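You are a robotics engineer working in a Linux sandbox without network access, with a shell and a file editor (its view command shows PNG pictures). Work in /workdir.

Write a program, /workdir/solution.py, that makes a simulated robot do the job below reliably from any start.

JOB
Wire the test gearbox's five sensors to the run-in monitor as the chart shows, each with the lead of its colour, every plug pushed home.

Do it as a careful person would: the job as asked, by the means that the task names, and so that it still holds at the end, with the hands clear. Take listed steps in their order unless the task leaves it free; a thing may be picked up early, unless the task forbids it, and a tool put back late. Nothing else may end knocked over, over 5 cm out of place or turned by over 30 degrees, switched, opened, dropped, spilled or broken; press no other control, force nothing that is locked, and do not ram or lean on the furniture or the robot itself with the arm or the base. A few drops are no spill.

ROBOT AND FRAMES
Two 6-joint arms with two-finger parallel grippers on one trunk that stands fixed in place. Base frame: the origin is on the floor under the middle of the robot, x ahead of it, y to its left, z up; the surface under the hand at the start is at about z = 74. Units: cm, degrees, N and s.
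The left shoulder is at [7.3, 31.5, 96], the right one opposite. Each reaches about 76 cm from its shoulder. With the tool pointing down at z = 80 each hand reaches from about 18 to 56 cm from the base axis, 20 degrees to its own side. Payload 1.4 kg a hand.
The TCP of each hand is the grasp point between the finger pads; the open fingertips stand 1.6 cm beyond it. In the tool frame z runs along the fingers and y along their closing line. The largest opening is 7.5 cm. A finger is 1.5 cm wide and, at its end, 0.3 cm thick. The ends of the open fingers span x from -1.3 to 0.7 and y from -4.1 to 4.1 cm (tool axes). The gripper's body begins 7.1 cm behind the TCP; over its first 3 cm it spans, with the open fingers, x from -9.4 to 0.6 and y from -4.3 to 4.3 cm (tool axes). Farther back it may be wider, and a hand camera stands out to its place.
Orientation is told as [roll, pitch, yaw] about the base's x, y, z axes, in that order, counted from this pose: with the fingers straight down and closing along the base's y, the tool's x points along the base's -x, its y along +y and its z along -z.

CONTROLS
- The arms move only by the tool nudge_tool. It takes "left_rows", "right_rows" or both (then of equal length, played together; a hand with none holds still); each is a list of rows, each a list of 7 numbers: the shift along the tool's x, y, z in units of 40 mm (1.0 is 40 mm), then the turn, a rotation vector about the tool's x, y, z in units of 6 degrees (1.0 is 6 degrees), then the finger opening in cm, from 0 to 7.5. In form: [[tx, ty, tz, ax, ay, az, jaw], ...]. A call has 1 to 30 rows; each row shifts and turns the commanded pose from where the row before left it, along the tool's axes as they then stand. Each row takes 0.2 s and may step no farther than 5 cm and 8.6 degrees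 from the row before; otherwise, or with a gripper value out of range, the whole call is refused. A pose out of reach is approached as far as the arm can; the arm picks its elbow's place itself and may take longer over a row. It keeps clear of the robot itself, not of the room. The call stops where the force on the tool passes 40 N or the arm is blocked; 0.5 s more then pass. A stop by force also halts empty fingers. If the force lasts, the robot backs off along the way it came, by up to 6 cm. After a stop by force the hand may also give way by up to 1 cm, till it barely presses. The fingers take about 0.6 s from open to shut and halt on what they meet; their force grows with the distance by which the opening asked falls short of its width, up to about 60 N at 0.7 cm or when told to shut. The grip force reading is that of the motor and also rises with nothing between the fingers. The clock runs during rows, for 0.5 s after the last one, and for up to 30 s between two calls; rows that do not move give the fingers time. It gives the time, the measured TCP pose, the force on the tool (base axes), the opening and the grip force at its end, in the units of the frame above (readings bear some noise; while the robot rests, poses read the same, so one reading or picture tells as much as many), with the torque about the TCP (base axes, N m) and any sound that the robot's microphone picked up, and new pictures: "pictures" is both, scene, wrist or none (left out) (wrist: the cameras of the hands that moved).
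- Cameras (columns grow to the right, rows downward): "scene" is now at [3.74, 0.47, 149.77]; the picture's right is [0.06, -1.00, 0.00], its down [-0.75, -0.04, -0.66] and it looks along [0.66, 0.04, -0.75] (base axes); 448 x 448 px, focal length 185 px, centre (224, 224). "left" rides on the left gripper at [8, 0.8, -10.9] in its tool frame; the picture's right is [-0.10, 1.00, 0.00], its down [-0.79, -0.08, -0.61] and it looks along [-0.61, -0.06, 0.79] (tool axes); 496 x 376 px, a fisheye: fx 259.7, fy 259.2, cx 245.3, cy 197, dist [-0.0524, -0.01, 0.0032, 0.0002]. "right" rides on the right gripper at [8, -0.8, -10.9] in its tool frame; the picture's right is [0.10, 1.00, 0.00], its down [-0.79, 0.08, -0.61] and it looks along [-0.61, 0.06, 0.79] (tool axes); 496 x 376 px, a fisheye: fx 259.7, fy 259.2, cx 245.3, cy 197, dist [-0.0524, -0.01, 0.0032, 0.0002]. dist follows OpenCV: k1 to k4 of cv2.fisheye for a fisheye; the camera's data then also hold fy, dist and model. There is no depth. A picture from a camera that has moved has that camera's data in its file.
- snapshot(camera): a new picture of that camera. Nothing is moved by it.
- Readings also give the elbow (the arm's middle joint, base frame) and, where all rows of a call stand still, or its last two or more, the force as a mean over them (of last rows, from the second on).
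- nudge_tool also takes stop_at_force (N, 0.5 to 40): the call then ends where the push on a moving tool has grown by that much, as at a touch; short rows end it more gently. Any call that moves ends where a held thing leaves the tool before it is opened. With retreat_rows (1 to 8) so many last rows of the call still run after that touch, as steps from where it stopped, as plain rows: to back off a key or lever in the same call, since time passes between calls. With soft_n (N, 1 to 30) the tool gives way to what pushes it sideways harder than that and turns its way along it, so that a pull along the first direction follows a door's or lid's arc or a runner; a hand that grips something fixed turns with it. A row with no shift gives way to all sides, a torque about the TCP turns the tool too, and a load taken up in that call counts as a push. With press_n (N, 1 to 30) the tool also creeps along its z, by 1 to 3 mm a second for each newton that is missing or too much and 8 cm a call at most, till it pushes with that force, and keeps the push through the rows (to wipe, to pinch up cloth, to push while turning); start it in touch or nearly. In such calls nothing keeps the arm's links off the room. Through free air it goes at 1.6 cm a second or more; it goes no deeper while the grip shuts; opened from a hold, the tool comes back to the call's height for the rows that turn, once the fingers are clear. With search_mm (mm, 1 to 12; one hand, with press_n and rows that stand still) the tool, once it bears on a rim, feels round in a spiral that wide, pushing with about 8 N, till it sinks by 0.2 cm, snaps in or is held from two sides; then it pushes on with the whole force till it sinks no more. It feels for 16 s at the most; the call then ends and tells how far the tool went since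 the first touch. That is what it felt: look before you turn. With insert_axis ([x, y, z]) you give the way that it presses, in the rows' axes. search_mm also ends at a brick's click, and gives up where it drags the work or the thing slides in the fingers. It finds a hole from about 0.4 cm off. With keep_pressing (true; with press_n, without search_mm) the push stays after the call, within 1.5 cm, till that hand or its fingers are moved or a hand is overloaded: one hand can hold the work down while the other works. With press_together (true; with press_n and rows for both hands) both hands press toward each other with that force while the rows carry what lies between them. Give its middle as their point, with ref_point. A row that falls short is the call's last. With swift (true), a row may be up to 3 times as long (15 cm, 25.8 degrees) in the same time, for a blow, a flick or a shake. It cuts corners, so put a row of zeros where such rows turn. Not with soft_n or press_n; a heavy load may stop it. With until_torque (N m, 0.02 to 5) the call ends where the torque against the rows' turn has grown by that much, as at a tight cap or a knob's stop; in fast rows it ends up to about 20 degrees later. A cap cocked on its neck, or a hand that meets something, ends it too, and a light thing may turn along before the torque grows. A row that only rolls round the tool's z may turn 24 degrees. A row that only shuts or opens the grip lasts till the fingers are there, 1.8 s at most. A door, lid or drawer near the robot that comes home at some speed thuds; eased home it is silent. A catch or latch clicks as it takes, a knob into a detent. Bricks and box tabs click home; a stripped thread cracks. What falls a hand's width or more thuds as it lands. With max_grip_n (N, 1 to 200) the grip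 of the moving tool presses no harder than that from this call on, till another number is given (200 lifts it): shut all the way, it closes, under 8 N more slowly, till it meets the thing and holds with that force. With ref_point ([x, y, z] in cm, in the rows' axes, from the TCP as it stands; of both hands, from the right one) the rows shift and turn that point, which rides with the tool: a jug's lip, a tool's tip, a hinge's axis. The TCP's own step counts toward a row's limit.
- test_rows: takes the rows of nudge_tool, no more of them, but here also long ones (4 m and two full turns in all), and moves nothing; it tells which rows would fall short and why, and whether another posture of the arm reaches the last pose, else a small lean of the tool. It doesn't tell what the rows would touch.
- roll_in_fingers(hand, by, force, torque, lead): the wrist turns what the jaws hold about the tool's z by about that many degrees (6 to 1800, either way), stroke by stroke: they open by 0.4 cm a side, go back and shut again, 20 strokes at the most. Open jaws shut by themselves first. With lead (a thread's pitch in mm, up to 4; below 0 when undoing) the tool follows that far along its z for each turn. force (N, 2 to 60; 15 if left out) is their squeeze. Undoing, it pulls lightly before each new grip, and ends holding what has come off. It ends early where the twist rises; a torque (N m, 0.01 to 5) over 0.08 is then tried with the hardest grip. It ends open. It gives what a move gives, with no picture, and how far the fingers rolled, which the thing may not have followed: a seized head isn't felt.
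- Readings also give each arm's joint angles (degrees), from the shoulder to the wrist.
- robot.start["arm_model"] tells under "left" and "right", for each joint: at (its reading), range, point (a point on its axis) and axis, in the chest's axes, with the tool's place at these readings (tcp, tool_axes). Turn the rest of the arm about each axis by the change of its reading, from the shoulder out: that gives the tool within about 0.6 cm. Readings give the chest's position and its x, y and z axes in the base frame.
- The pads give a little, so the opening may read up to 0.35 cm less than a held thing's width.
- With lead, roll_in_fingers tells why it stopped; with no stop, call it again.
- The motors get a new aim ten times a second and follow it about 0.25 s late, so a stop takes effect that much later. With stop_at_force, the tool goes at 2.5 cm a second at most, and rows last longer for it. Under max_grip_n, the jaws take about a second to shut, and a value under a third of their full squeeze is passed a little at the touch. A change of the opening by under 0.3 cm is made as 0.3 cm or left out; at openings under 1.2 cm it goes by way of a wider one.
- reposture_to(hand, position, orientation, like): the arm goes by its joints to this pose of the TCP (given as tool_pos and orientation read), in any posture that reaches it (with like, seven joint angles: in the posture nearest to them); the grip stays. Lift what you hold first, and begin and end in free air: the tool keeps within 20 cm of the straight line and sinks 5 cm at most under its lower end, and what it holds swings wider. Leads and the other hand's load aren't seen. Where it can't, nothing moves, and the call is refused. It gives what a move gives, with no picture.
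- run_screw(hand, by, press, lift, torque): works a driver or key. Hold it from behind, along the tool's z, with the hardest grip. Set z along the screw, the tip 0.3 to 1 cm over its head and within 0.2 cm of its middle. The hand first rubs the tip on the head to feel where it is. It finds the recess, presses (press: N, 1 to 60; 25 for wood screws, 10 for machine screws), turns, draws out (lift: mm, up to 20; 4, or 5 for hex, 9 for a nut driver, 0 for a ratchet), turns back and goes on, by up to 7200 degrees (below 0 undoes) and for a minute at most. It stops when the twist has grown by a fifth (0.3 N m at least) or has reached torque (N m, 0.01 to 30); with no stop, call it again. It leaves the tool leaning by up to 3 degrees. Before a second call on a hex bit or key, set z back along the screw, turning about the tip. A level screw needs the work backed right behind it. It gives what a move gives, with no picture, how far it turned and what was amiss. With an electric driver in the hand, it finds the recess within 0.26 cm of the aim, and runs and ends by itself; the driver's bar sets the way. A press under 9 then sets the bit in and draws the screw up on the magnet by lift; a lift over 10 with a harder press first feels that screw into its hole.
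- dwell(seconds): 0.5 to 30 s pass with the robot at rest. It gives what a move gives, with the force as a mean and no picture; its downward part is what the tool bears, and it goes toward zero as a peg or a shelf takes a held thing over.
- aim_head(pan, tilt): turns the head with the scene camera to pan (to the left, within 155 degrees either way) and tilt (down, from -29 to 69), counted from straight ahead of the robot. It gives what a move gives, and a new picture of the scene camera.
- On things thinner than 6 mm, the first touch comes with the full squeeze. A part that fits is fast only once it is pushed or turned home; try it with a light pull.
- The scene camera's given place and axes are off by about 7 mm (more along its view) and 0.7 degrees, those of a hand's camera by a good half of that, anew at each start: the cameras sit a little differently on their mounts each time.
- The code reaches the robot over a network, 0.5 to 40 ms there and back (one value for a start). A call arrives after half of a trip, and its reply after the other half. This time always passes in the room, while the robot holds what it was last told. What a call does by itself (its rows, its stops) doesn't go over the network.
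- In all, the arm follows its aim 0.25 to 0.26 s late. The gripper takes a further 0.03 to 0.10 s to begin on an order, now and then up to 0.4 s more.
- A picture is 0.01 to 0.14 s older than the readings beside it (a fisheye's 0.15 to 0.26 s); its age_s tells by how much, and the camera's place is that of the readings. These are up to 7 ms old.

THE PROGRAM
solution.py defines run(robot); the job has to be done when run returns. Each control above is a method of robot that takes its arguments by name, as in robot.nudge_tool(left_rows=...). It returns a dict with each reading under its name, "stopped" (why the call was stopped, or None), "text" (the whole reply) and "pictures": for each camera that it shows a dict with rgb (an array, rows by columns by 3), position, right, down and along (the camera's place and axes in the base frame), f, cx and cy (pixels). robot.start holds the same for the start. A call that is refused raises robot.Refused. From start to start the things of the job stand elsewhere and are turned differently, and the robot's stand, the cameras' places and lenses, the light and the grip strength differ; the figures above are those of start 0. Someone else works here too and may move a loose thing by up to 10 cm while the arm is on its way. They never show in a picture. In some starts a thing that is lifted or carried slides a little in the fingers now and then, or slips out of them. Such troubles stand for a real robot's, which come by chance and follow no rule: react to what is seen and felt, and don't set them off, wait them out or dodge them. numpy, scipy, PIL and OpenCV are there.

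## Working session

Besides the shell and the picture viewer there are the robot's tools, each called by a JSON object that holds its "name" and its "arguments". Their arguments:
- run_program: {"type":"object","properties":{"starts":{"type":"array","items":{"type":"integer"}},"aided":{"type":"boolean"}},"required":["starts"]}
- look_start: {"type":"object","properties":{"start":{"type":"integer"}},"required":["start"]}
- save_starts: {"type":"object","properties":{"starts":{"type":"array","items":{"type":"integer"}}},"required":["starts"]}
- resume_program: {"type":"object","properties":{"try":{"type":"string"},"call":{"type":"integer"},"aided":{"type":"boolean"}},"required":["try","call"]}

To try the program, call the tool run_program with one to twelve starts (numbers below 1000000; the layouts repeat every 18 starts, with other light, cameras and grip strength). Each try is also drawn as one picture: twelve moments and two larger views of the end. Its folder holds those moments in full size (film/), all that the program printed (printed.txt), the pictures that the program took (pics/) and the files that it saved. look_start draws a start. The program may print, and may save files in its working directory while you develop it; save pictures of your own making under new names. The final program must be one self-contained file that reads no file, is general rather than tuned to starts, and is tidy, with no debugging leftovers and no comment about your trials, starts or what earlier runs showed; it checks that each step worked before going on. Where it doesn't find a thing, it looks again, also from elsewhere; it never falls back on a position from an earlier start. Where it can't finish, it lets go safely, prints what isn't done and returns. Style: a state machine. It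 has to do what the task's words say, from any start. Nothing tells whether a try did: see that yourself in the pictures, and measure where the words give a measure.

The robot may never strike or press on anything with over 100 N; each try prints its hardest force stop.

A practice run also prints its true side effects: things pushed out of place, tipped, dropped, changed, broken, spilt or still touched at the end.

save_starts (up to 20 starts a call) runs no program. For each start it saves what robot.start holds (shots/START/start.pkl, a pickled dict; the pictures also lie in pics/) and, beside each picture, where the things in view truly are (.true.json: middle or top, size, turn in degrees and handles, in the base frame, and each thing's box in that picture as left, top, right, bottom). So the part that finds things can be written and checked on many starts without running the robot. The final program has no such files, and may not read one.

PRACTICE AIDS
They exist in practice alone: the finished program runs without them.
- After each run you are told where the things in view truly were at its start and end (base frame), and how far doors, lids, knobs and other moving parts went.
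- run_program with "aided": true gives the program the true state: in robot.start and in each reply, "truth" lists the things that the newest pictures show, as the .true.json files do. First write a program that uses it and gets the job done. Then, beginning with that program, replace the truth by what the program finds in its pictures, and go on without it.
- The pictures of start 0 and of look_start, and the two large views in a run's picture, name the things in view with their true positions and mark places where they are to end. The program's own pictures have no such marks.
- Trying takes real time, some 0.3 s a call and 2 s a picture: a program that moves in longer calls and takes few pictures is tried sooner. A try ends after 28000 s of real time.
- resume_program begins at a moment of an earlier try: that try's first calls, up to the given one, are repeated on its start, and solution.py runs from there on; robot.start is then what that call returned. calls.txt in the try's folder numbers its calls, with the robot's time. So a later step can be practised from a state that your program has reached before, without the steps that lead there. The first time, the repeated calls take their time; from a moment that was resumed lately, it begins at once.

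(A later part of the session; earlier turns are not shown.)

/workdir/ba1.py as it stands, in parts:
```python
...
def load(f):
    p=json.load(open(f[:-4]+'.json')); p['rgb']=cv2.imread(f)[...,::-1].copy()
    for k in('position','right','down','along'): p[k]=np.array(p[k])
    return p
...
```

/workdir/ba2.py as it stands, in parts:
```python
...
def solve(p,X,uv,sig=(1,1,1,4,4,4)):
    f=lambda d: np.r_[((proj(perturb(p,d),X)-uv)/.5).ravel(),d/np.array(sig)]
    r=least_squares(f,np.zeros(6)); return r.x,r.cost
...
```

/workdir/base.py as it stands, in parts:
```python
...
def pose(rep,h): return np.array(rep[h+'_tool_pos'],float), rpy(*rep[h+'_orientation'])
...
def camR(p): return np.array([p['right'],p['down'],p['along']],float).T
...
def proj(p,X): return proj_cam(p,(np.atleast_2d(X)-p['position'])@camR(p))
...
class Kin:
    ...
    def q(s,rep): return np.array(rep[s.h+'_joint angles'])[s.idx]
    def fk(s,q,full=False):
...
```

```bash
cd /workdir; cat > ba5.py <<'E'
from ba2 import *
obs,keep,ed,g,D=pickle.load(open('v/ba4.pkl','rb'))
starts=[0,12,4]
def grav(k,q):
    p,R,J,pts=k.fk(q,True); ax=J[3:].T
    cs=[(1,1.4,(pts[1]+pts[2])/2),(2,1.0,(pts[2]+pts[3])/2),(3,.45,pts[4]),(4,.4,pts[5]),(5,.9,p+R@[-3.5,0,-9])]
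    return np.array([sum(m*9.81*np.cross(c-pts[j],[0,0,-1])@ax[j]/100 for l,m,c in cs if l>=j) for j in range(6)])
for st in starts:
  s,log=pickle.load(open(f'runs/006_start{st}/log.pkl','rb'))
  for h in('left','right'):
    k=Kin(s,h); I=[i for i,o in enumerate(obs) if o[0]==st and o[1]==h and len(ed[i])>14 and len(keep[i])>4]
    T={r['time']:n for n,(hh,r) in enumerate(log)}
    A=[];y=[]
    for i in I:
        r=obs[i][2]; q=k.q(r); p,R,J,pts=k.fk(q,True); c=r['pictures'][h]['position']; ax=J[3:].T
        n=T[r['time']]; sg=np.sign(q-k.q(log[n-1][1] if n else s))
        Jc=np.vstack([np.cross(ax,c-pts).T*np.pi/180,ax.T]); tau=grav(k,q)
        HE=np.block([[R,np.zeros((3,3))],[np.zeros((3,3)),R]])
        W=np.eye(6)[:,:2]
        A.append(np.c_[Jc,HE,Jc*tau,Jc*sg,W]); y.append(D[i])
    A=np.array(A);y=np.array(y); w=np.array([10,10,10,3,3,3])
    for name,pr in(('off+he',[2]*6+[.4]*3+[.5]*3+[1e-4]*12+[1,1]),('+sag',[2]*6+[.4]*3+[.5]*3+[1]*6+[1e-4]*6+[1,1]),('+lash',[2]*6+[.4]*3+[.5]*3+[1]*6+[.5]*6+[1,1])):
        B=(A*w[None,:,None]).reshape(-1,A.shape[2]); b=(y*w).ravel()
        x=np.linalg.solve(B.T@B+np.diag(1/np.array(pr)**2),B.T@b); e=y-A@x
        print(st,h,name,len(I),'rms',e.std(0),'' if name!='+lash' else f'\n   off {x[:6]} he {x[6:12]} sag {x[12:18]} lash {x[18:24]} w {x[24:]}')
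E
python3 ba5.py
```

```text
0 left off+he 12 rms [0.1  0.12 0.13 0.27 0.59 0.15] 
0 left +sag 12 rms [0.09 0.11 0.13 0.27 0.63 0.15] 
0 left +lash 12 rms [0.05 0.08 0.11 0.26 0.55 0.08] 
   off [-0.33  1.82 -1.31  0.38 -0.32 -2.54] he [-0.29  0.05 -0.32  0.78 -0.6   0.13] sag [ 0.    0.   -0.02 -0.07 -0.23 -0.05] lash [-0.27 -0.08  0.01 -0.07 -0.39 -0.27] w [-0.41  0.43]
0 right off+he 18 rms [0.12 0.12 0.18 0.23 0.55 0.3 ] 
0 right +sag 18 rms [0.09 0.11 0.18 0.22 0.52 0.25] 
0 right +lash 18 rms [0.07 0.09 0.14 0.27 0.46 0.12] 
   off [-0.72  0.84 -1.65  3.15 -2.09  2.25] he [ 0.27  0.11 -0.13 -0.17 -1.78  0.1 ] sag [ 0.    0.06  0.19  0.14  0.33 -0.05] lash [-0.16 -0.17  0.12 -0.03 -0.41 -0.26] w [ 1.1  -0.56]
12 left off+he 12 rms [0.08 0.09 0.14 0.18 0.42 0.19] 
12 left +sag 12 rms [0.08 0.08 0.13 0.2  0.45 0.19] 
12 left +lash 12 rms [0.04 0.06 0.1  0.16 0.4  0.15] 
   off [ 0.21  1.64 -1.76  0.15  1.07  0.67] he [-0.29  0.2   0.4   0.62 -0.42 -0.11] sag [ 0.    0.   -0.01 -0.1  -0.19 -0.05] lash [-0.22 -0.08  0.07 -0.05 -0.32 -0.24] w [-0.45  0.23]
12 right off+he 19 rms [0.3  0.14 0.71 0.36 1.58 0.31] 
12 right +sag 19 rms [0.29 0.14 0.71 0.34 1.57 0.24] 
12 right +lash 19 rms [0.26 0.13 0.69 0.37 1.57 0.13] 
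   off [ 0.02  0.1  -0.88 -0.7   1.3  -0.57] he [ 0.53  0.35 -0.71 -0.37 -1.51 -0.2 ] sag [ 0.    0.07  0.2  -0.28  0.9  -0.06] lash [-0.04 -0.17  0.31  0.11 -0.22 -0.33] w [0.09 0.2 ]
4 left off+he 16 rms [0.1  0.11 0.19 0.23 0.65 0.27] 
4 left +sag 16 rms [0.1  0.09 0.18 0.26 0.64 0.26] 
4 left +lash 16 rms [0.05 0.06 0.14 0.23 0.61 0.17] 
   off [ 0.3   1.41 -1.45  1.88  2.   -1.45] he [-0.05 -0.03  0.27  0.89 -0.44  0.1 ] sag [ 0.    0.02  0.04  0.09 -0.23 -0.06] lash [-0.24 -0.19  0.01 -0.21 -0.41 -0.23] w [ 0.18 -0.21]
4 right off+he 18 rms [0.14 0.15 0.21 0.31 0.7  0.34] 
4 right +sag 18 rms [0.15 0.14 0.21 0.3  0.7  0.33] 
4 right +lash 18 rms [0.13 0.12 0.16 0.39 0.62 0.18] 
   off [-0.04  1.23 -1.46 -3.47  0.07 -2.24] he [-0.25 -0.3   0.02 -0.33 -0.76 -0.04] sag [ 0.    0.03  0.08 -0.08  0.04 -0.09] lash [-0.25 -0.17  0.11  0.07 -0.48 -0.37] w [-1.87 -0.26]
```

```bash
cd /workdir; cat > t2.py <<'E'
from base import *
import json
cr=[]
for i in [0,2,4,7,9,12,13,17]:
    s=pickle.load(open(f'shots/{i}/start.pkl','rb')); row=[]
    for h,cols in(('left',['green','red','white']),('right',['yellow','blue'])):
        T=json.load(open(f'shots/{i}/pics/000_{h}.true.json'))['things']; im=s['pictures'][h]['rgb']
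        for c in cols:
            b=[t['box'] for t in T if t['name']==c+' plug' and 'box' in t and 30<t['box'][0]<440]
            if not b: row.append(np.zeros((200,200,3),np.uint8)); continue
            b=min(b,key=lambda b:b[1]); cx,cy=(b[0]+b[2])/2,(b[1]+b[3])/2
            row.append(cv2.resize(cv2.getRectSubPix(im,(90,90),(cx,cy+8)),(200,200),interpolation=cv2.INTER_CUBIC))
    cr.append(np.vstack(row))
g=np.hstack(cr)
s,log=pickle.load(open('runs/006_start4/log.pkl','rb')); a=log[22+7][1]['pictures']['right']['rgb'][::-1,::-1][285:375,310:480]
s,log=pickle.load(open('runs/006_start12/log.pkl','rb')); b=log[7][1]['pictures']['left']['rgb'][::-1,::-1][280:370,60:230]
top=np.hstack([cv2.resize(x,(800,424),interpolation=cv2.INTER_CUBIC) for x in(a,b)])
cv2.imwrite('v/m.png',np.vstack([top,g])[...,::-1])
E
python3 t2.py
```

```text
(no output)
```

View /workdir/v/m.png

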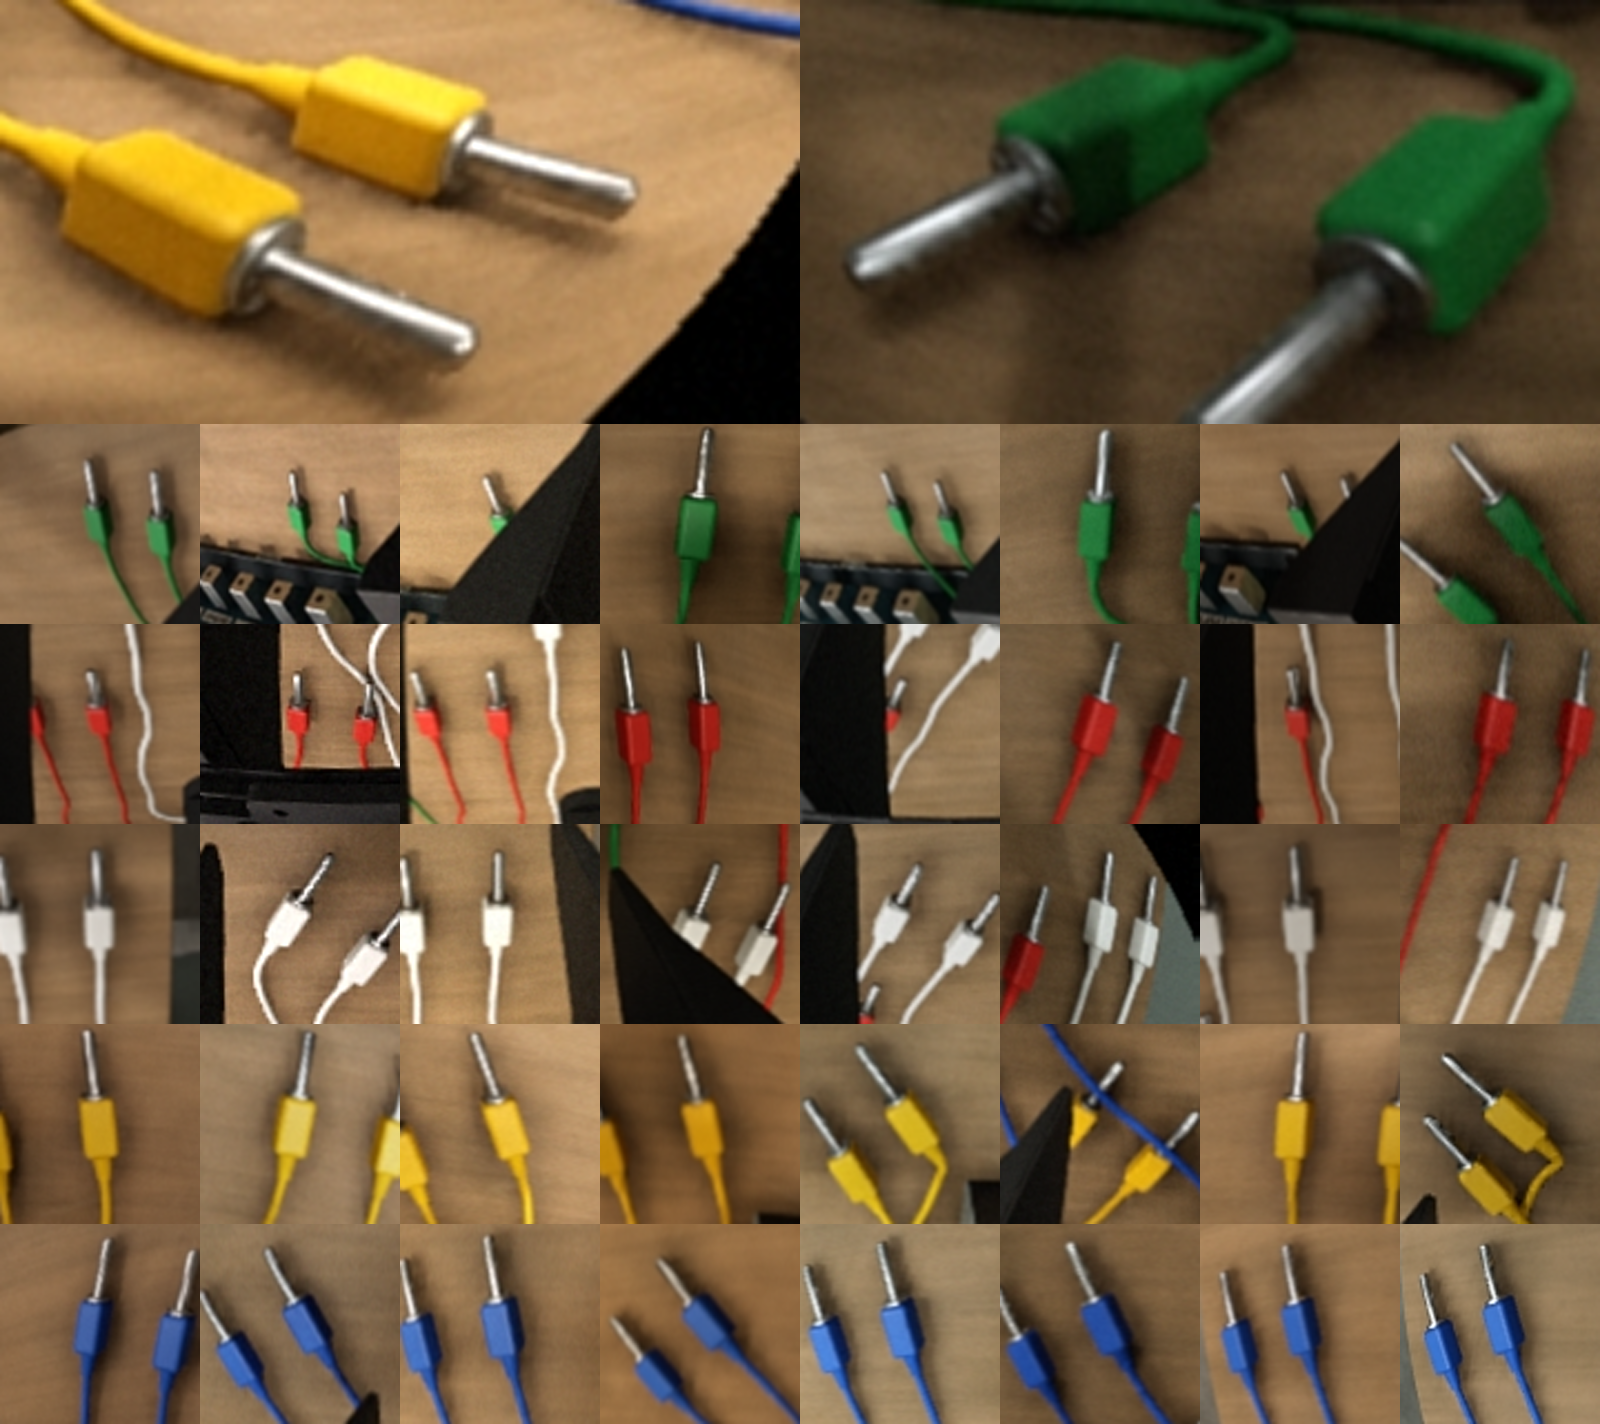

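```bash
cd /workdir; cat > t3.py <<'E'
from base import *
import json
np.set_printoptions(precision=2,suppress=True,linewidth=200)
cr=[]
for i in [1,3,6,7,12,17]:
    s=pickle.load(open(f'shots/{i}/start.pkl','rb')); row=[]
    for h in('left','right'):
        p=s['pictures'][h]; t,R=pose(s,h)
        if i==1: print(R.T@(p['position']-t),R.T@camR(p))
        for sg in(-1,1):
            u=proj(p,t+R@[.7,sg*3.85,1.6])[0]; c=cv2.resize(cv2.getRectSubPix(p['rgb'],(60,60),(float(u[0]),float(u[1]))),(240,240),interpolation=cv2.INTER_CUBIC)
            c=(255*(c/255.)**.6).astype(np.uint8); cv2.circle(c,(120,120),2,(255,0,255),-1); row.append(c)
    cr.append(np.vstack(row))
cv2.imwrite('v/m.png',np.hstack(cr)[...,::-1])
E
python3 t3.py
```

```text
[  8.     0.81 -10.89] [[-0.1  -0.79 -0.61]
 [ 1.   -0.08 -0.06]
 [ 0.   -0.61  0.79]]
[  8.09  -0.68 -10.98] [[ 0.1  -0.79 -0.61]
 [ 1.    0.08  0.06]
 [ 0.   -0.61  0.79]]
```

View /workdir/v/m.png

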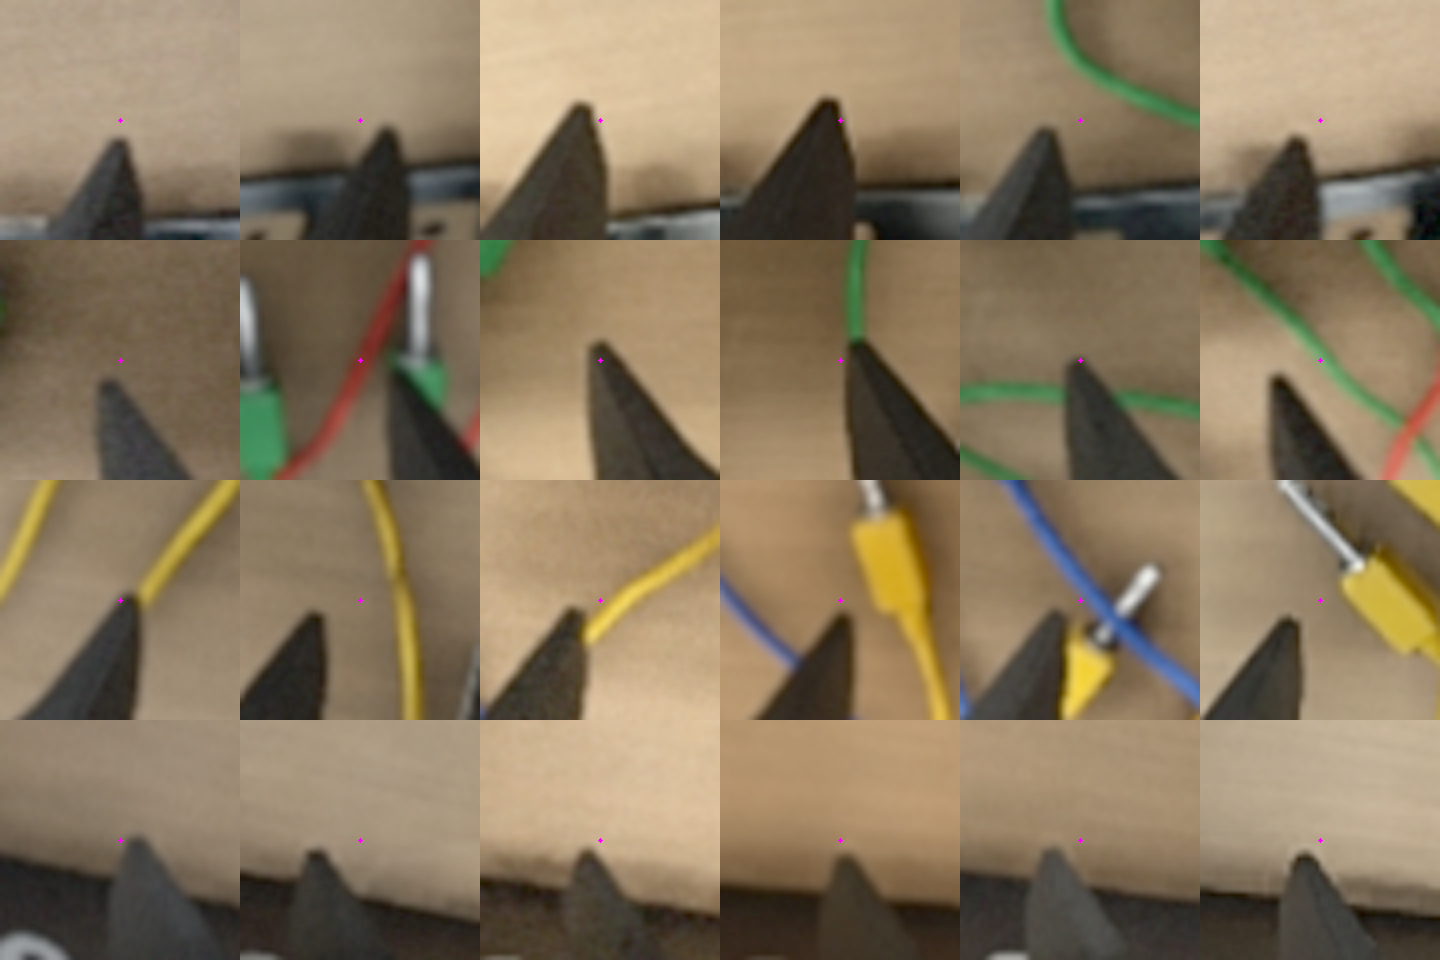

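```bash
cd /workdir; mkdir -p src; cat > src/a_geom.py <<'E'
import itertools

import cv2
import numpy as np
from scipy import ndimage
from scipy.optimize import linear_sum_assignment
from scipy.spatial.transform import Rotation

HANDS = ("left", "right")
COLOURS = ("yellow", "red", "blue", "green", "white")
SENSORS = ("SPEED", "INPUT", "LAYSHAFT", "OUTPUT", "OIL")

# The test stand (cm), in its own frame: origin on the bench under the CH 1 jack, x into the
# panels, y to the left.  Sockets 0-4 are the gearbox's sensors, 5-9 the monitor's channels.
BENCH_Z = 74.0
SOCKET_HEIGHT = 4.8
SOCKET_Y = np.array([30.8, 25.6, 20.2, 14.6, 9.0, 0.0, -5.2, -10.4, -15.6, -20.8])

# A plug (cm), in its own frame: origin in the middle of the body, x along the pin, z up.
PLUG_HALF = np.array([1.4, 0.75, 0.75])
PLUG_ROUND = 0.2
PLUG_COLLAR = 1.6
PLUG_TIP = 4.6
PLUG_Z = BENCH_Z + PLUG_HALF[2]

# The corner of a fingertip that the hand's camera sees (tool frame; y is beyond half the opening).
FINGERTIP = np.array([0.55, 0.1, 1.55])


# ---------------------------------------------------------------- geometry

def rot(vector):
    """Rotation matrix of a rotation vector in degrees."""
    return cv2.Rodrigues(np.radians(np.asarray(vector, float)))[0]


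def rotvec(matrix):
    return Rotation.from_matrix(matrix).as_rotvec(degrees=True)


def frame(position=(0, 0, 0), axes=None):
    pose = np.eye(4)
    pose[:3, 3] = position
    if axes is not None:
        pose[:3, :3] = axes
    return pose


def inverse(pose):
    return frame(-pose[:3, :3].T @ pose[:3, 3], pose[:3, :3].T)


def apply(pose, points):
    return np.asarray(points, float) @ pose[:3, :3].T + pose[:3, 3]


def shifted(pose, offset):
    return frame(pose[:3, 3] + offset, pose[:3, :3])


def blend(a, b, share):
    turn = rot(share * rotvec(a[:3, :3].T @ b[:3, :3]))
    return frame(a[:3, 3] + share * (b[:3, 3] - a[:3, 3]), a[:3, :3] @ turn)


def separation(a, b):
    """Distance (cm) and angle (degrees) between two poses."""
    return np.linalg.norm(a[:3, 3] - b[:3, 3]), np.linalg.norm(rotvec(a[:3, :3].T @ b[:3, :3]))


def wrap(angle):
    return (angle + 180.0) % 360.0 - 180.0


def heading_of(pose):
    return np.degrees(np.arctan2(pose[1, 0], pose[0, 0]))


def level_pose(position, heading):
    return frame(position, rot([0, 0, heading]))


TOOL_DOWN = np.diag([-1.0, 1.0, -1.0])


def tool_pose(position, tilt=0.0, yaw=0.0):
    """Fingers leaning `tilt` degrees from straight down toward the direction `yaw`."""
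    return frame(position, rot([0, 0, yaw]) @ rot([0, -tilt, 0]) @ TOOL_DOWN)


def grid(origin, across, down, width, height):
    """Points of a plane, as rows by columns by 3."""
    u, v = np.meshgrid(np.arange(width), np.arange(height))
    return np.asarray(origin, float) + u[..., None] * np.asarray(across) + v[..., None] * np.asarray(down)


def least_squares(residual, start, information, steps=6, probe=1e-3):
    """Outlier-tolerant Gauss-Newton fit with a Gaussian prior round `start`; gives values and covariance."""
    values = np.array(start, float)
    for _ in range(steps):
        error = residual(values)
        slope = np.array([(residual(values + probe * e) - error) / probe for e in np.eye(len(values))]).T
        weight = 1.0 / (1.0 + (error / max(2.0, 2.0 * np.median(np.abs(error)))) ** 2)
        normal = slope.T @ (slope * weight[:, None]) + information
        values -= np.linalg.solve(normal, slope.T @ (weight * error) + information @ (values - start))
    return values, np.linalg.inv(normal)


class View:
    """A picture with the lens and the pose of the camera that took it."""

    def __init__(self, picture, pose=None):
        self.rgb = picture["rgb"]
        self.focal = np.array([picture["f"], picture.get("fy", picture["f"])], float)
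        self.centre = np.array([picture["cx"], picture["cy"]], float) - 0.5
        self.fisheye = np.asarray(picture["dist"], float) if picture.get("model") == "fisheye" else None
        axes = np.array([picture["right"], picture["down"], picture["along"]], float).T
        self.given_pose = frame(picture["position"], Rotation.from_matrix(axes).as_matrix())
        self.pose = self.given_pose if pose is None else pose

    def _stretch(self, angle):
        k, square = self.fisheye, angle * angle
        return 1 + square * (k[0] + square * (k[1] + square * (k[2] + square * k[3])))

    def project(self, points, pose=None):
        local = apply(inverse(self.pose if pose is None else pose), points)
        if self.fisheye is None:
            return self.centre + self.focal * local[..., :2] / np.maximum(local[..., 2:], 1e-6)
        radius = np.maximum(np.hypot(local[..., 0], local[..., 1]), 1e-9)
        angle = np.minimum(np.arctan2(radius, local[..., 2]), 1.5)
        return self.centre + self.focal * local[..., :2] * (angle * self._stretch(angle) / radius)[..., None]

    def rays(self, pixels):
        flat = (np.asarray(pixels, float) - self.centre) / self.focal
        radius = np.maximum(np.hypot(flat[..., 0], flat[..., 1]), 1e-9)
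        angle = np.arctan(radius)
        if self.fisheye is not None:
            for _ in range(6):
                angle = radius / self._stretch(angle)
        local = np.concatenate([flat * (np.sin(angle) / radius)[..., None], np.cos(angle)[..., None]], -1)
        return local @ self.pose[:3, :3].T

    def hit(self, pixels, point, normal):
        """Where the rays of these pixels meet a plane."""
        rays, eye = self.rays(pixels), self.pose[:3, 3]
        return eye + rays * (np.dot(np.asarray(point) - eye, normal) / (rays @ normal))[..., None]

    def within(self, pixels, margin=2.0):
        height, width = self.rgb.shape[:2]
        inside = ((pixels >= margin) & (pixels <= np.array([width, height]) - 1 - margin)).all(-1)
        if self.fisheye is not None:
            inside &= np.linalg.norm(pixels - self.centre, axis=-1) < 0.98 * self.focal[0] - margin
        return inside

    def sample(self, points, image=None):
        """The picture (or a map of its size) at a two-dimensional array of points."""
        return lookup(self.rgb if image is None else image, self.project(points))


def lookup(image, pixels):
    pixels = pixels.astype(np.float32)
    return cv2.remap(image.astype(np.float32), pixels[..., 0], pixels[..., 1], cv2.INTER_LINEAR)

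E
cat > src/b_arm.py <<'E'

# ---------------------------------------------------------------- arms

class Chain:
    """Kinematics of one arm."""

    def __init__(self, start, hand):
        model = start["arm_model"][hand]
        chest = frame(start["chest position"], np.array(start["chest axes"], float).T)
        self.used = [i for i, axis in enumerate(model["axis"]) if np.linalg.norm(axis) > 0.5]
        self.zero = np.array(model["at"], float)[self.used]
        self.low, self.high = np.array(model["range"], float)[self.used].T
        self.points = apply(chest, np.array(model["point"])[self.used])
        axes = np.array(model["axis"])[self.used] @ chest[:3, :3].T
        self.axes = axes / np.linalg.norm(axes, axis=1)[:, None]
        self.tool = chest @ frame(model["tcp"], Rotation.from_matrix(np.array(model["tool_axes"]).T).as_matrix())

    def linkage(self, angles):
        """Tool pose, and a point and the axis of each joint."""
        turn, shift, points, axes = np.eye(3), np.zeros(3), [], []
        for point, axis, angle in zip(self.points, self.axes, angles - self.zero):
            points.append(turn @ point + shift)
            axes.append(turn @ axis)
            step = rot(axis * angle)
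            shift = shift + turn @ (point - step @ point)
            turn = turn @ step
        return frame(shift, turn) @ self.tool, np.array(points), np.array(axes)

    def forward(self, angles):
        return self.linkage(angles)[0]

    def jacobian(self, angles):
        """Tool pose, and its shift (cm) and turn (degrees) for each degree of each joint."""
        pose, points, axes = self.linkage(angles)
        return pose, np.vstack([np.radians(np.cross(axes, pose[:3, 3] - points)).T, axes.T])

    def solve(self, goal, guess, margin=0.0):
        """Joint angles for a tool pose, or None where it is out of reach."""
        angles, weight = np.array(guess, float), np.array([1, 1, 1, 0.3, 0.3, 0.3])
        for _ in range(40):
            pose, slope = self.jacobian(angles)
            error = weight * np.r_[goal[:3, 3] - pose[:3, 3], rotvec(goal[:3, :3] @ pose[:3, :3].T)]
            if np.linalg.norm(error) < 2e-3:
                return angles
            slope = slope * weight[:, None]
            step = slope.T @ np.linalg.solve(slope @ slope.T + 1e-4 * np.eye(6), error)
            moved = np.clip(angles + step * min(1.0, 30.0 / np.abs(step).max()), self.low + margin, self.high - margin)
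            if np.abs(moved - angles).max() < 1e-4:
                break
            angles = moved
        return None


class Calibration:
    """Kalman filter for what the readings leave out.

    For each arm: constant joint offsets, posture-dependent joint offsets that fade as the arm
    moves, and the seat of its camera.  Last come the test stand's x, y and heading.
    """

    OFFSET_MEAN = np.array([0.0, 1.3, -1.4, 0.0, 0.0, 0.0])
    OFFSET_SPREAD = np.array([0.6, 0.7, 0.7, 2.5, 2.0, 2.5])
    DRIFT_SPREAD = np.array([0.12, 0.15, 0.2, 0.3, 0.3, 0.25])
    SEAT_SPREAD = np.array([0.4, 0.4, 0.5, 0.45, 0.45, 0.45])

    def __init__(self):
        self.values = np.r_[np.tile(np.r_[self.OFFSET_MEAN, np.zeros(12)], 2), np.zeros(3)]
        spread = np.r_[np.tile(np.r_[self.OFFSET_SPREAD, self.DRIFT_SPREAD, self.SEAT_SPREAD], 2), 3.0, 4.0, 3.0]
        self.covariance = np.diag(spread ** 2)

    @staticmethod
    def slots(hand):
        return 18 * HANDS.index(hand) + np.arange(18)

    def stand(self, values=None):
        x, y, heading = (self.values if values is None else values)[-3:]
        return level_pose([x, y, BENCH_Z], heading)

    def fade(self, hand, travel):
        """The arm's joints have turned by `travel` degrees."""
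        drift = self.slots(hand)[6:12]
        keep = np.exp(-np.linalg.norm(travel) / 120.0 - np.minimum(np.abs(travel), 1.0) * 0.1)
        self.values[drift] *= keep
        self.covariance[drift, :] *= keep[:, None]
        self.covariance[:, drift] *= keep[None, :]
        self.covariance[drift, drift] += (1 - keep ** 2) * self.DRIFT_SPREAD ** 2

    def trial(self, hand, residual):
        """Values and covariance after a measurement; `residual` gives its errors in standard deviations."""
        used = np.r_[self.slots(hand), 36, 37, 38]
        information = np.linalg.inv(self.covariance[np.ix_(used, used)])
        gain = self.covariance[:, used] @ information

        def spread_out(part):
            return self.values + gain @ (part - self.values[used])

        part, covariance = least_squares(lambda p: residual(spread_out(p)), self.values[used], information, steps=4)
        return spread_out(part), self.covariance + gain @ (covariance - self.covariance[np.ix_(used, used)]) @ gain.T

    def update(self, hand, residual):
        self.values, self.covariance = self.trial(hand, residual)


class OutOfReach(Exception):
    """A pose that the arm cannot take."""


class Arm:
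    """One arm, moved by true tool poses: calibration, backlash and joint friction are allowed for."""

    BACKLASH = np.array([0.23, 0.0, 0.0, 0.0, 0.38, 0.27])
    FRICTION = np.array([0.38, 0.9, 0.9, 1.05, 1.15, 1.1])
    COMPLIANCE = np.degrees(1.0 / np.array([80.0, 80.0, 80.0, 40.0, 10.0, 10.0]))

    def __init__(self, robot, hand, calibration):
        self.robot, self.hand, self.calibration = robot, hand, calibration
        self.side = 1.0 if hand == "left" else -1.0
        self.chain = Chain(robot.start, hand)
        self.motor = np.array(robot.start[hand + "_joint angles"], float)[self.chain.used]
        self.command = self.motor.copy()
        self.slack = np.zeros(6)
        self.way = np.zeros(6)
        self.bias = np.zeros(6)
        self.jaw = 7.5
        self.mount = None
        self.read(robot.start)

    # -- readings

    def read(self, reply):
        hand = self.hand
        turn = Rotation.from_euler("xyz", reply[hand + "_orientation"], degrees=True).as_matrix()
        self.reading = frame(reply[hand + "_tool_pos"], turn @ TOOL_DOWN)
        motor = np.array(reply[hand + "_joint angles"], float)[self.chain.used]
        pose, slope = self.chain.jacobian(motor)
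        error = np.r_[self.reading[:3, 3] - pose[:3, 3], rotvec(self.reading[:3, :3] @ pose[:3, :3].T)]
        weight = np.array([3.0, 3.0, 3.0, 1.0, 1.0, 1.0])
        slope = slope * weight[:, None]
        motor += np.linalg.solve(slope.T @ slope + np.eye(6), slope.T @ (weight * error))
        self.travel = motor - self.motor
        self.slack = np.clip(self.slack + self.travel, -self.BACKLASH, self.BACKLASH)
        self.calibration.fade(hand, self.travel)
        self.motor = motor
        self.width = reply[hand + "_gripper_width"]
        self.force = np.array(reply[hand + "_contact_force"], float)
        self.reply = reply

    def offsets(self, values=None):
        own = (self.calibration.values if values is None else values)[Calibration.slots(self.hand)]
        return own[:6] + own[6:12]

    def angles(self, values=None):
        return self.motor - self.slack + self.offsets(values)

    def tool(self, values=None):
        return self.chain.forward(self.angles(values))

    def seat(self, values=None):
        """The camera's pose in the tool frame."""
        own = (self.calibration.values if values is None else values)[Calibration.slots(self.hand)]
        return self.mount @ frame(own[12:15], rot(own[15:]))

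    def camera(self, values=None):
        return self.tool(values) @ self.seat(values)

    def look(self):
        self.read(self.robot.dwell(seconds=0.5))
        view = View(self.robot.snapshot(camera=self.hand)["pictures"][self.hand])
        if self.mount is None:
            self.mount = inverse(self.reading) @ view.given_pose
        view.pose = self.camera()
        return view

    # -- planning

    def posture(self, pose, margin=0.0):
        """True joint angles for a tool pose, elbow up; None where it is out of reach."""
        base = self.chain.points[0]
        wrist = apply(pose, [-4.3, 0, -17.0]) - base
        swing = np.degrees(np.arctan2(wrist[1], wrist[0])) * self.chain.axes[0, 2]
        guess = np.array([swing, 30.0, 100.0, 20.0, 90.0, 0.0])
        loose = self.chain.forward(guess)
        spin = np.degrees(np.arctan2(loose[:3, 1] @ -pose[:3, 0] * -1, loose[:3, 0] @ pose[:3, 0]))
        guess[5] = np.clip(spin * np.sign(self.chain.linkage(guess)[2][5] @ loose[:3, 2]), -110, 110)
        angles = self.chain.solve(pose, guess)
        if angles is None:
            return None
        motor = angles - self.offsets()
        room = min((motor - self.chain.low).min(), (self.chain.high - motor).min(), motor[2] - 15.0)
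        return angles if room >= margin else None

    # -- moving

    def take_over(self, pose):
        """Go to a pose by the joints, which also fixes the commanded pose."""
        orientation = Rotation.from_matrix(pose[:3, :3] @ TOOL_DOWN).as_euler("xyz", degrees=True)
        self.read(self.robot.reposture_to(hand=self.hand, position=pose[:3, 3].tolist(),
                                          orientation=orientation.tolist()))
        self.command = self.chain.solve(pose, self.motor)
        self.way = np.zeros(6)

    def send(self, commands, jaw=None, rest=1, **options):
        """Play commanded joint angles as rows; gives the reason why the arm stopped early, or None."""
        self.jaw = self.jaw if jaw is None else jaw
        rows, last = [], self.chain.forward(self.command)
        for command in commands:
            goal, origin = self.chain.forward(command), last
            distance, angle = separation(origin, goal)
            parts = int(max(distance / 4.8, angle / 8.3)) + 1
            for part in range(1, parts + 1):
                pose = blend(origin, goal, part / parts)
                step = inverse(last) @ pose
                rows.append(([*(step[:3, 3] / 4.0), *(rotvec(step[:3, :3]) / 6.0), self.jaw],
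                             command if part == parts else None))
                last = pose
        rows += [([0, 0, 0, 0, 0, 0, self.jaw], None)] * rest
        for first in range(0, len(rows), 30):
            batch = [[float(v) for v in row] for row, _ in rows[first:first + 30]]
            reply = self.robot.nudge_tool(**{self.hand + "_rows": batch}, **options)
            self.read(reply)
            if reply["stopped"]:
                self.command, self.way = self.motor.copy(), np.zeros(6)
                return reply["stopped"]
        if len(commands):
            self.command = np.array(commands[-1])
        return None

    def follow(self, path, jaw=None, rest=1, loads=None, **options):
        """Follow true joint angles, leading each joint by the play and friction it has to take up."""
        offsets, reached, way = self.offsets(), self.angles(), self.way.copy()
        command, commands = self.command.copy(), []
        for index, angles in enumerate(path):
            moving = np.abs(angles - reached) > 0.04
            way = np.where(moving, np.sign(angles - reached), way)
            reached = np.where(moving, angles, reached)
            command = np.where(moving, angles - offsets + self.bias + way * (self.BACKLASH + self.FRICTION), command)
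            load = 0.0 if loads is None else loads[index]
            commands.append(np.clip(command + load, self.chain.low + 0.2, self.chain.high - 0.2))
        self.way = way
        stopped = self.send(commands, jaw, rest, **options)
        if not stopped and loads is None:
            lag = self.command - self.motor - way * self.FRICTION
            sliding = (self.travel * way > 0.06) | (lag * way > self.bias * way)
            self.bias = np.where(sliding & (way != 0), np.clip(lag, -1.5, 1.5), self.bias)
        return stopped

    def line(self, poses, step=3.0):
        """True joint angles along straight lines through these poses."""
        path, angles, origin = [], self.angles(), self.tool()
        for goal in poses:
            distance, angle = separation(origin, goal)
            parts = int(max(distance / step, angle / (2.0 * step))) + 1
            for part in range(1, parts + 1):
                angles = self.chain.solve(blend(origin, goal, part / parts), angles, margin=-4.0)
                if angles is None:
                    raise OutOfReach
                path.append(angles)
            origin = goal
        return path

    def move(self, *poses, step=3.0, jaw=None, **options):
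        return self.follow(self.line(poses, step), jaw, **options)

    def swing(self, pose, jaw=None, pace=6.0):
        """Go to a pose on a straight line in joint space."""
        goal, origin = self.posture(pose), self.angles()
        if goal is None:
            raise OutOfReach
        parts = int(np.abs(goal - origin).max() / pace) + 1
        return self.follow([origin + (goal - origin) * part / parts for part in range(1, parts + 1)], jaw)

    def settle(self, pose, tolerance=0.12, tries=4):
        """Work the last millimetres off."""
        for _ in range(tries):
            distance, angle = separation(self.tool(), pose)
            if distance < tolerance and angle < 8.0 * tolerance:
                break
            stopped = self.move(pose, rest=2)
            if stopped:
                return stopped
        return None

    def grip(self, jaw, **options):
        return self.send([], jaw, rest=2, **options)

E
cat > src/c_stand.py <<'E'

# ---------------------------------------------------------------- seeing the sockets and the fingertips

def socket_points(stand):
    return apply(stand, np.c_[np.zeros(10), SOCKET_Y, np.full(10, SOCKET_HEIGHT)])


def hole_score(grey, cell):
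    """How much darker each spot is than the darkest side of the ring round it."""
    reach = int(0.9 / cell) + 1
    y, x = np.mgrid[-reach:reach + 1, -reach:reach + 1] * cell
    radius, angle = np.hypot(x, y), np.arctan2(y, x)
    masks = [radius < 0.24]
    masks += [(radius > 0.52) & (radius < 0.85) & (np.cos(angle - k * np.pi / 4) > 0.9) for k in range(8)]
    means = [cv2.filter2D(grey, -1, (mask / mask.sum()).astype(np.float32)) for mask in masks]
    return np.log((np.min(means[1:], axis=0) + 4) / (means[0] + 4))


def hole_candidates(view, stand, reach):
    """Likely holes near the row of sockets: their y, z in the stand's frame, and their scores."""
    cell, top, left = 0.07, SOCKET_HEIGHT + reach + 1.0, SOCKET_Y[0] + 2.0 * reach + 1.0
    width, height = int((np.ptp(SOCKET_Y) + 4.0 * reach + 2.0) / cell), int((2.0 * reach + 2.0) / cell)
    points = apply(stand, grid([0, left, top], [0, -cell, 0], [0, 0, -cell], width, height))
    score = hole_score(view.sample(points).mean(2), cell)
    rows, columns = np.nonzero((score == ndimage.maximum_filter(score, 11)) & (score > 0.3))
    rays = points[rows, columns] - view.pose[:3, 3]
    usable = view.within(view.project(points[rows, columns]), 8.0)
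    usable &= rays @ stand[:3, 0] > 0.6 * np.linalg.norm(rays, axis=1)
    return np.c_[left - columns * cell, top - rows * cell][usable], score[rows, columns][usable]


def hole_pixel(view, stand, spot):
    """The middle of a hole near this y, z of the stand, as a pixel."""
    cell, reach = 0.04, 25
    y, x = np.mgrid[-reach:reach + 1, -reach:reach + 1] * cell
    radius = np.hypot(x, y)
    for _ in range(3):
        points = np.stack([np.zeros_like(x), spot[0] - x, spot[1] - y], -1)
        grey = view.sample(apply(stand, points)).mean(2)
        rim, core = np.percentile(grey[(radius > 0.5) & (radius < 0.8)], 25), grey[radius < 0.2].mean()
        weight = np.clip((rim - grey) / max(rim - core, 1.0) - 0.25, 0, 0.6) * (radius < 0.58) + 1e-9
        spot = spot - np.array([(weight * x).sum(), (weight * y).sum()]) / weight.sum()
    return view.project(apply(stand, [0, *spot]))


def find_sockets(view, stand, reach):
    """Match holes to the row of sockets, which may be off by `reach` cm.  Gives {socket: pixel}."""
    spots, scores = hole_candidates(view, stand, reach)
    best, best_score = {}, 0.0
    for seed, socket in itertools.product(range(len(spots)), range(10)):
        offset = spots[seed] - [SOCKET_Y[socket], SOCKET_HEIGHT]
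        if abs(offset[0]) > 2.0 * reach or abs(offset[1]) > reach:
            continue
        pairs = {socket: seed}
        for other in np.argsort(np.abs(SOCKET_Y - SOCKET_Y[socket]))[1:]:
            known = np.array(list(pairs))
            span = SOCKET_Y[known] - SOCKET_Y[other]
            offsets = spots[list(pairs.values())] - np.c_[SOCKET_Y[known], np.full(len(known), SOCKET_HEIGHT)]
            terms = np.c_[np.ones(len(known)), span] / (1.0 + np.abs(span))[:, None]
            trend = np.linalg.solve(terms.T @ terms + np.diag([0, 0.02]),
                                    terms.T @ (offsets / (1.0 + np.abs(span))[:, None]))
            miss = np.linalg.norm((spots - trend[0] - [SOCKET_Y[other], SOCKET_HEIGHT]) * [1, 1.6], axis=1)
            if miss.min() < 0.35 + 0.15 * min(reach, 4.0):
                pairs[other] = miss.argmin()
        total = sum(min(scores[i], 0.8) + 0.5 for i in pairs.values()) - 0.1 * np.linalg.norm(offset) / reach
        if total > best_score:
            best, best_score = pairs, total
    return {int(socket): hole_pixel(view, stand, spots[i]) for socket, i in best.items()}


def register(arm, view, reach=1.0, least=2):
    """Correct the calibration, and the view's pose, by the sockets in the picture; gives those that fitted."""
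    calibration = arm.calibration
    found = find_sockets(view, calibration.stand(), reach)
    while len(found) >= least:
        sockets, pixels = list(found), np.array(list(found.values()))

        def residual(values):
            seen = view.project(socket_points(calibration.stand(values))[sockets], arm.camera(values))
            return (seen - pixels).ravel() / 0.3

        values, covariance = calibration.trial(arm.hand, residual)
        misses = np.linalg.norm(residual(values).reshape(-1, 2), axis=1)
        if misses.max() < 3.5:
            change = values - calibration.values
            if change @ np.linalg.solve(calibration.covariance, change) > 60.0:
                return []
            calibration.values, calibration.covariance = values, covariance
            view.pose = arm.camera()
            return sockets
        del found[sockets[misses.argmax()]]
    return []


def fingertip_pixel(view, guess):
    """The point of the dark finger that ends near this pixel, or None."""
    zoom, half = 4, 26
    patch = cv2.getRectSubPix(view.rgb, (2 * half + 1, 2 * half + 1), tuple(map(float, guess))).max(2)
    patch = cv2.resize(cv2.GaussianBlur(patch.astype(np.float32), (0, 0), 0.6), None, fx=zoom, fy=zoom,
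                       interpolation=cv2.INTER_CUBIC)
    dark, light = np.percentile(patch[-8 * zoom:], 15), np.median(patch[:12 * zoom])
    if light < 1.6 * dark + 10:
        return None
    labels, _ = ndimage.label(patch < (dark + light) / 2)
    touching = np.bincount(labels[-1], minlength=2)[1:]
    if not touching.any():
        return None
    rows, columns = np.nonzero(labels == touching.argmax() + 1)
    near = rows < rows.min() + 1.5 * zoom
    if rows.min() < 2 * zoom or np.ptp(columns[rows < rows.min() + 6 * zoom]) > 14 * zoom:
        return None
    return guess - half + (np.array([columns[near].mean(), rows.min()]) + 0.5) / zoom - 0.5


def register_fingers(arm, view):
    """Correct the camera's seat by the two open fingertips; tells whether both were seen."""
    tips = np.array([[FINGERTIP[0], side * (arm.width / 2 + FINGERTIP[1]), FINGERTIP[2]] for side in (-1, 1)])
    pixels = [fingertip_pixel(view, guess) for guess in view.project(tips, arm.seat())]
    if any(pixel is None for pixel in pixels):
        return False

    def residual(values):
        return (view.project(tips, arm.seat(values)) - pixels).ravel() / 0.5

    values, covariance = arm.calibration.trial(arm.hand, residual)
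    change = values - arm.calibration.values
    if change @ np.linalg.solve(arm.calibration.covariance, change) > 30.0:
        return False
    arm.calibration.values, arm.calibration.covariance = values, covariance
    view.pose = arm.camera()
    return True

E
cat > build.sh <<'E'
#!/bin/bash
cd /workdir; cat src/[a-z]_*.py > core.py
E
chmod +x build.sh; ./build.sh
cat > t4.py <<'E'
from core import *
import pickle,types,time
np.set_printoptions(precision=2,suppress=True,linewidth=200)
for st in (0,12,4):
    s,log=pickle.load(open(f'runs/006_start{st}/log.pkl','rb'))
    cal=Calibration(); cal.values[-3:]=[48.5,-1,0]; rb=types.SimpleNamespace(start=s); A={h:Arm(rb,h,cal) for h in HANDS}
    first=set()
    for n,(h,r) in enumerate(log):
        if n%22<3: continue
        a=A[h]; a.read(r); v=View(r['pictures'][h])
        if a.mount is None: a.mount=inverse(a.reading)@v.given_pose
        v.pose=a.camera(); before=v.pose.copy(); t=time.time()
        f=register_fingers(a,v) if n%22==16 else None
        k=register(a,v,reach=1.0 if h in first else 4.5,least=2 if h in first else 7)
        if k: first.add(h)
        if st==4 or not k: print(st,h,n%22,f,sorted(k),v.pose[:3,3]-before[:3,3],rotvec(v.pose[:3,:3]@before[:3,:3].T),round(time.time()-t,2))
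    print(cal.values[:18],'\n',cal.values[18:36],cal.values[36:]); print(np.sqrt(np.diag(cal.covariance))[18:])
E
python3 t4.py
```

```text
[ 0.62  0.31  0.36 -0.04 -0.71 -2.82  0.02 -0.06  0.01  0.03 -0.03  0.07  0.21  0.68 -0.24  0.05 -0.43 -0.32] 
 [-1.85  0.84 -0.27  3.58 -1.87  2.31 -0.04  0.    0.12  0.12  0.08  0.24 -0.05  0.09 -0.52 -0.63  0.37  0.42] [47.05 -3.41 -1.2 ]
[0.21 0.2  0.22 0.26 0.27 0.47 0.1  0.12 0.16 0.23 0.19 0.15 0.12 0.12 0.09 0.17 0.31 0.36 0.11 0.16 0.2 ]
[ 0.18  0.86 -0.81 -0.11  0.83  0.86 -0.01  0.02  0.09  0.15  0.08  0.12  0.26  0.13  0.64 -0.17 -0.14 -0.24] 
 [ 0.11  0.67 -0.44 -0.49  1.12 -0.61 -0.   -0.01  0.08  0.14  0.04  0.13  0.44  0.34 -0.5  -0.16  0.41  0.16] [48.29 -3.    0.12]
[0.2  0.2  0.22 0.26 0.27 0.46 0.1  0.11 0.16 0.23 0.19 0.15 0.12 0.11 0.09 0.16 0.31 0.36 0.11 0.17 0.2 ]
4 left 3 None [3, 4, 5, 6, 7, 8, 9] [-0.04  0.88 -0.02] [ 3.5   0.07 -0.46] 0.1
4 left 4 None [2, 3, 4, 5, 6, 7, 8, 9] [ 0.13  0.25 -0.51] [ 0.54 -0.75  0.53] 0.05
4 left 5 None [1, 2, 3, 4, 5, 6, 7, 8, 9] [-0.11  0.06 -0.03] [0.15 0.59 0.02] 0.05
4 left 6 None [0, 1, 2, 3, 4, 5, 6, 7] [-0.12  0.01  0.13] [-0.09  0.29 -0.28] 0.05
4 left 7 None [0, 1, 2, 3, 4, 5, 6] [-0.12  0.    0.05] [-0.03  0.07  0.35] 0.05
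4 left 8 None [0, 1, 2, 3, 4, 5] [-0.04 -0.01  0.  ] [ 0.06 -0.06  0.26] 0.05
4 left 9 None [0, 1, 2, 3, 4] [0.11 0.12 0.04] [ 0.12 -0.25  0.14] 0.04
4 left 10 None [0, 1, 2, 3, 4] [ 0.05 -0.23  0.01] [ 0.14 -0.   -0.02] 0.04
4 left 11 None [3, 4, 5] [-0.19  0.17  0.03] [0.22 0.35 0.14] 0.04
4 left 12 None [1, 2, 3, 4, 5, 6, 7, 8] [-0.08  0.05  0.01] [ 0.    0.05 -0.33] 0.05
4 left 13 None [0, 1, 2, 3, 4, 5, 6, 7, 8] [ 0.08 -0.1   0.02] [-0.34 -0.11 -0.  ] 0.05
4 left 14 None [0, 1, 2, 3, 4, 5, 6, 7, 8] [-0.07  0.03  0.05] [-0.09  0.13 -0.06] 0.05
4 left 15 None [0, 1, 2, 3, 4, 7, 8, 9] [-0.09  0.02 -0.05] [0.03 0.2  0.12] 0.05
4 left 16 False [1, 3, 4, 5] [ 0.15 -0.08 -0.05] [-0.28 -0.69 -0.11] 0.04
4 left 17 None [1, 2, 3, 4, 5, 6, 7, 8] [-0.17  0.21  0.14] [0.83 0.45 0.11] 0.05
4 left 18 None [0, 1, 2, 3, 4] [ 0.03 -0.03  0.01] [-0.06 -0.14  0.14] 0.04
4 left 19 None [0, 1, 2, 3, 4, 5, 6] [-0.1   0.08 -0.07] [0.32 0.3  0.55] 0.05
4 left 20 None [0, 1, 2, 3, 4, 5, 6, 7, 8] [-0.12 -0.   -0.01] [ 0.05  0.44 -0.69] 0.05
4 left 21 None [0, 1, 2, 3, 4, 5, 6, 7, 8] [ 0.03  0.02 -0.04] [-0.   -0.07  0.44] 0.05
4 right 3 None [0, 1, 2, 3, 4, 5, 6, 7, 8] [-1.01  0.35  1.27] [ 1.18 -0.17  2.05] 0.11
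4 right 4 None [1, 2, 3, 4, 5, 6, 7, 8, 9] [-0.03 -0.21 -0.81] [-0.75 -0.28  0.91] 0.05
4 right 5 None [2, 3, 4, 5, 6, 7, 8, 9] [ 0.07 -0.01 -0.01] [-0.39 -0.64  0.35] 0.05
4 right 6 None [4, 5, 6, 7, 8, 9] [ 0.11  0.02 -0.  ] [-0.04 -0.38 -0.01] 0.04
4 right 7 None [5, 6, 7, 8, 9] [-0.03  0.   -0.03] [-0.15 -0.14 -0.07] 0.04
4 right 8 None [6, 7, 8, 9] [-0.1   0.05  0.01] [-0.1  -0.09 -0.28] 0.04
4 right 9 None [7, 8, 9] [ 0.33  0.26 -0.01] [-0.17 -0.25  0.15] 0.04
4 right 10 None [7, 8, 9] [ 0.26  0.37 -0.05] [-0.11  0.04  0.44] 0.04
4 right 11 None [6, 7, 8] [-0.02  0.02  0.02] [-0.18  0.2   0.08] 0.04
4 right 12 None [4, 5, 6, 7, 8, 9] [-0.03  0.03  0.02] [0.08 0.04 0.29] 0.05
4 right 13 None [3, 4, 5, 6, 7, 8, 9] [ 0.08  0.11 -0.01] [ 0.3  -0.03 -0.03] 0.05
4 right 14 None [2, 3, 4, 5, 6, 7, 8] [-0.03  0.01  0.01] [0.09 0.14 0.04] 0.06
4 right 15 None [2, 3, 4, 6, 7, 8] [-0.03 -0.03 -0.02] [-0.17  0.09  0.02] 0.05
4 right 16 False [5, 6, 7, 8, 9] [0.09 0.08 0.05] [ 0.48 -0.47  0.06] 0.05
4 right 17 None [3, 4, 5, 6, 7, 8, 9] [-0.14 -0.27  0.09] [-1.02  0.54 -0.22] 0.05
4 right 18 None [7, 8, 9] [0.06 0.02 0.03] [ 0.06 -0.24 -0.09] 0.04
4 right 19 None [5, 6, 7, 8, 9] [-0.07 -0.02 -0.07] [-0.07  0.2  -0.1 ] 0.04
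4 right 20 None [3, 4, 5, 6, 7, 8, 9] [-0.08 -0.04 -0.02] [-0.1   0.24  0.25] 0.05
4 right 21 None [3, 4, 5, 6, 7, 8, 9] [0.05 0.01 0.01] [ 0.08 -0.17 -0.32] 0.05
[-1.31  0.8  -0.36  1.67  2.01 -1.36 -0.02  0.07  0.13  0.15  0.07  0.1  -0.15 -0.05  0.29 -0.05 -0.43 -0.24] 
 [ 1.85  0.55 -0.4  -3.24 -0.25 -2.26 -0.02 -0.01  0.06  0.07  0.13  0.08 -0.25  0.26  0.13 -0.09  0.14  0.17] [48.26  3.49  1.85]
[0.2  0.22 0.24 0.28 0.29 0.47 0.11 0.12 0.16 0.24 0.19 0.15 0.12 0.12 0.1  0.18 0.32 0.37 0.11 0.16 0.2 ]
```

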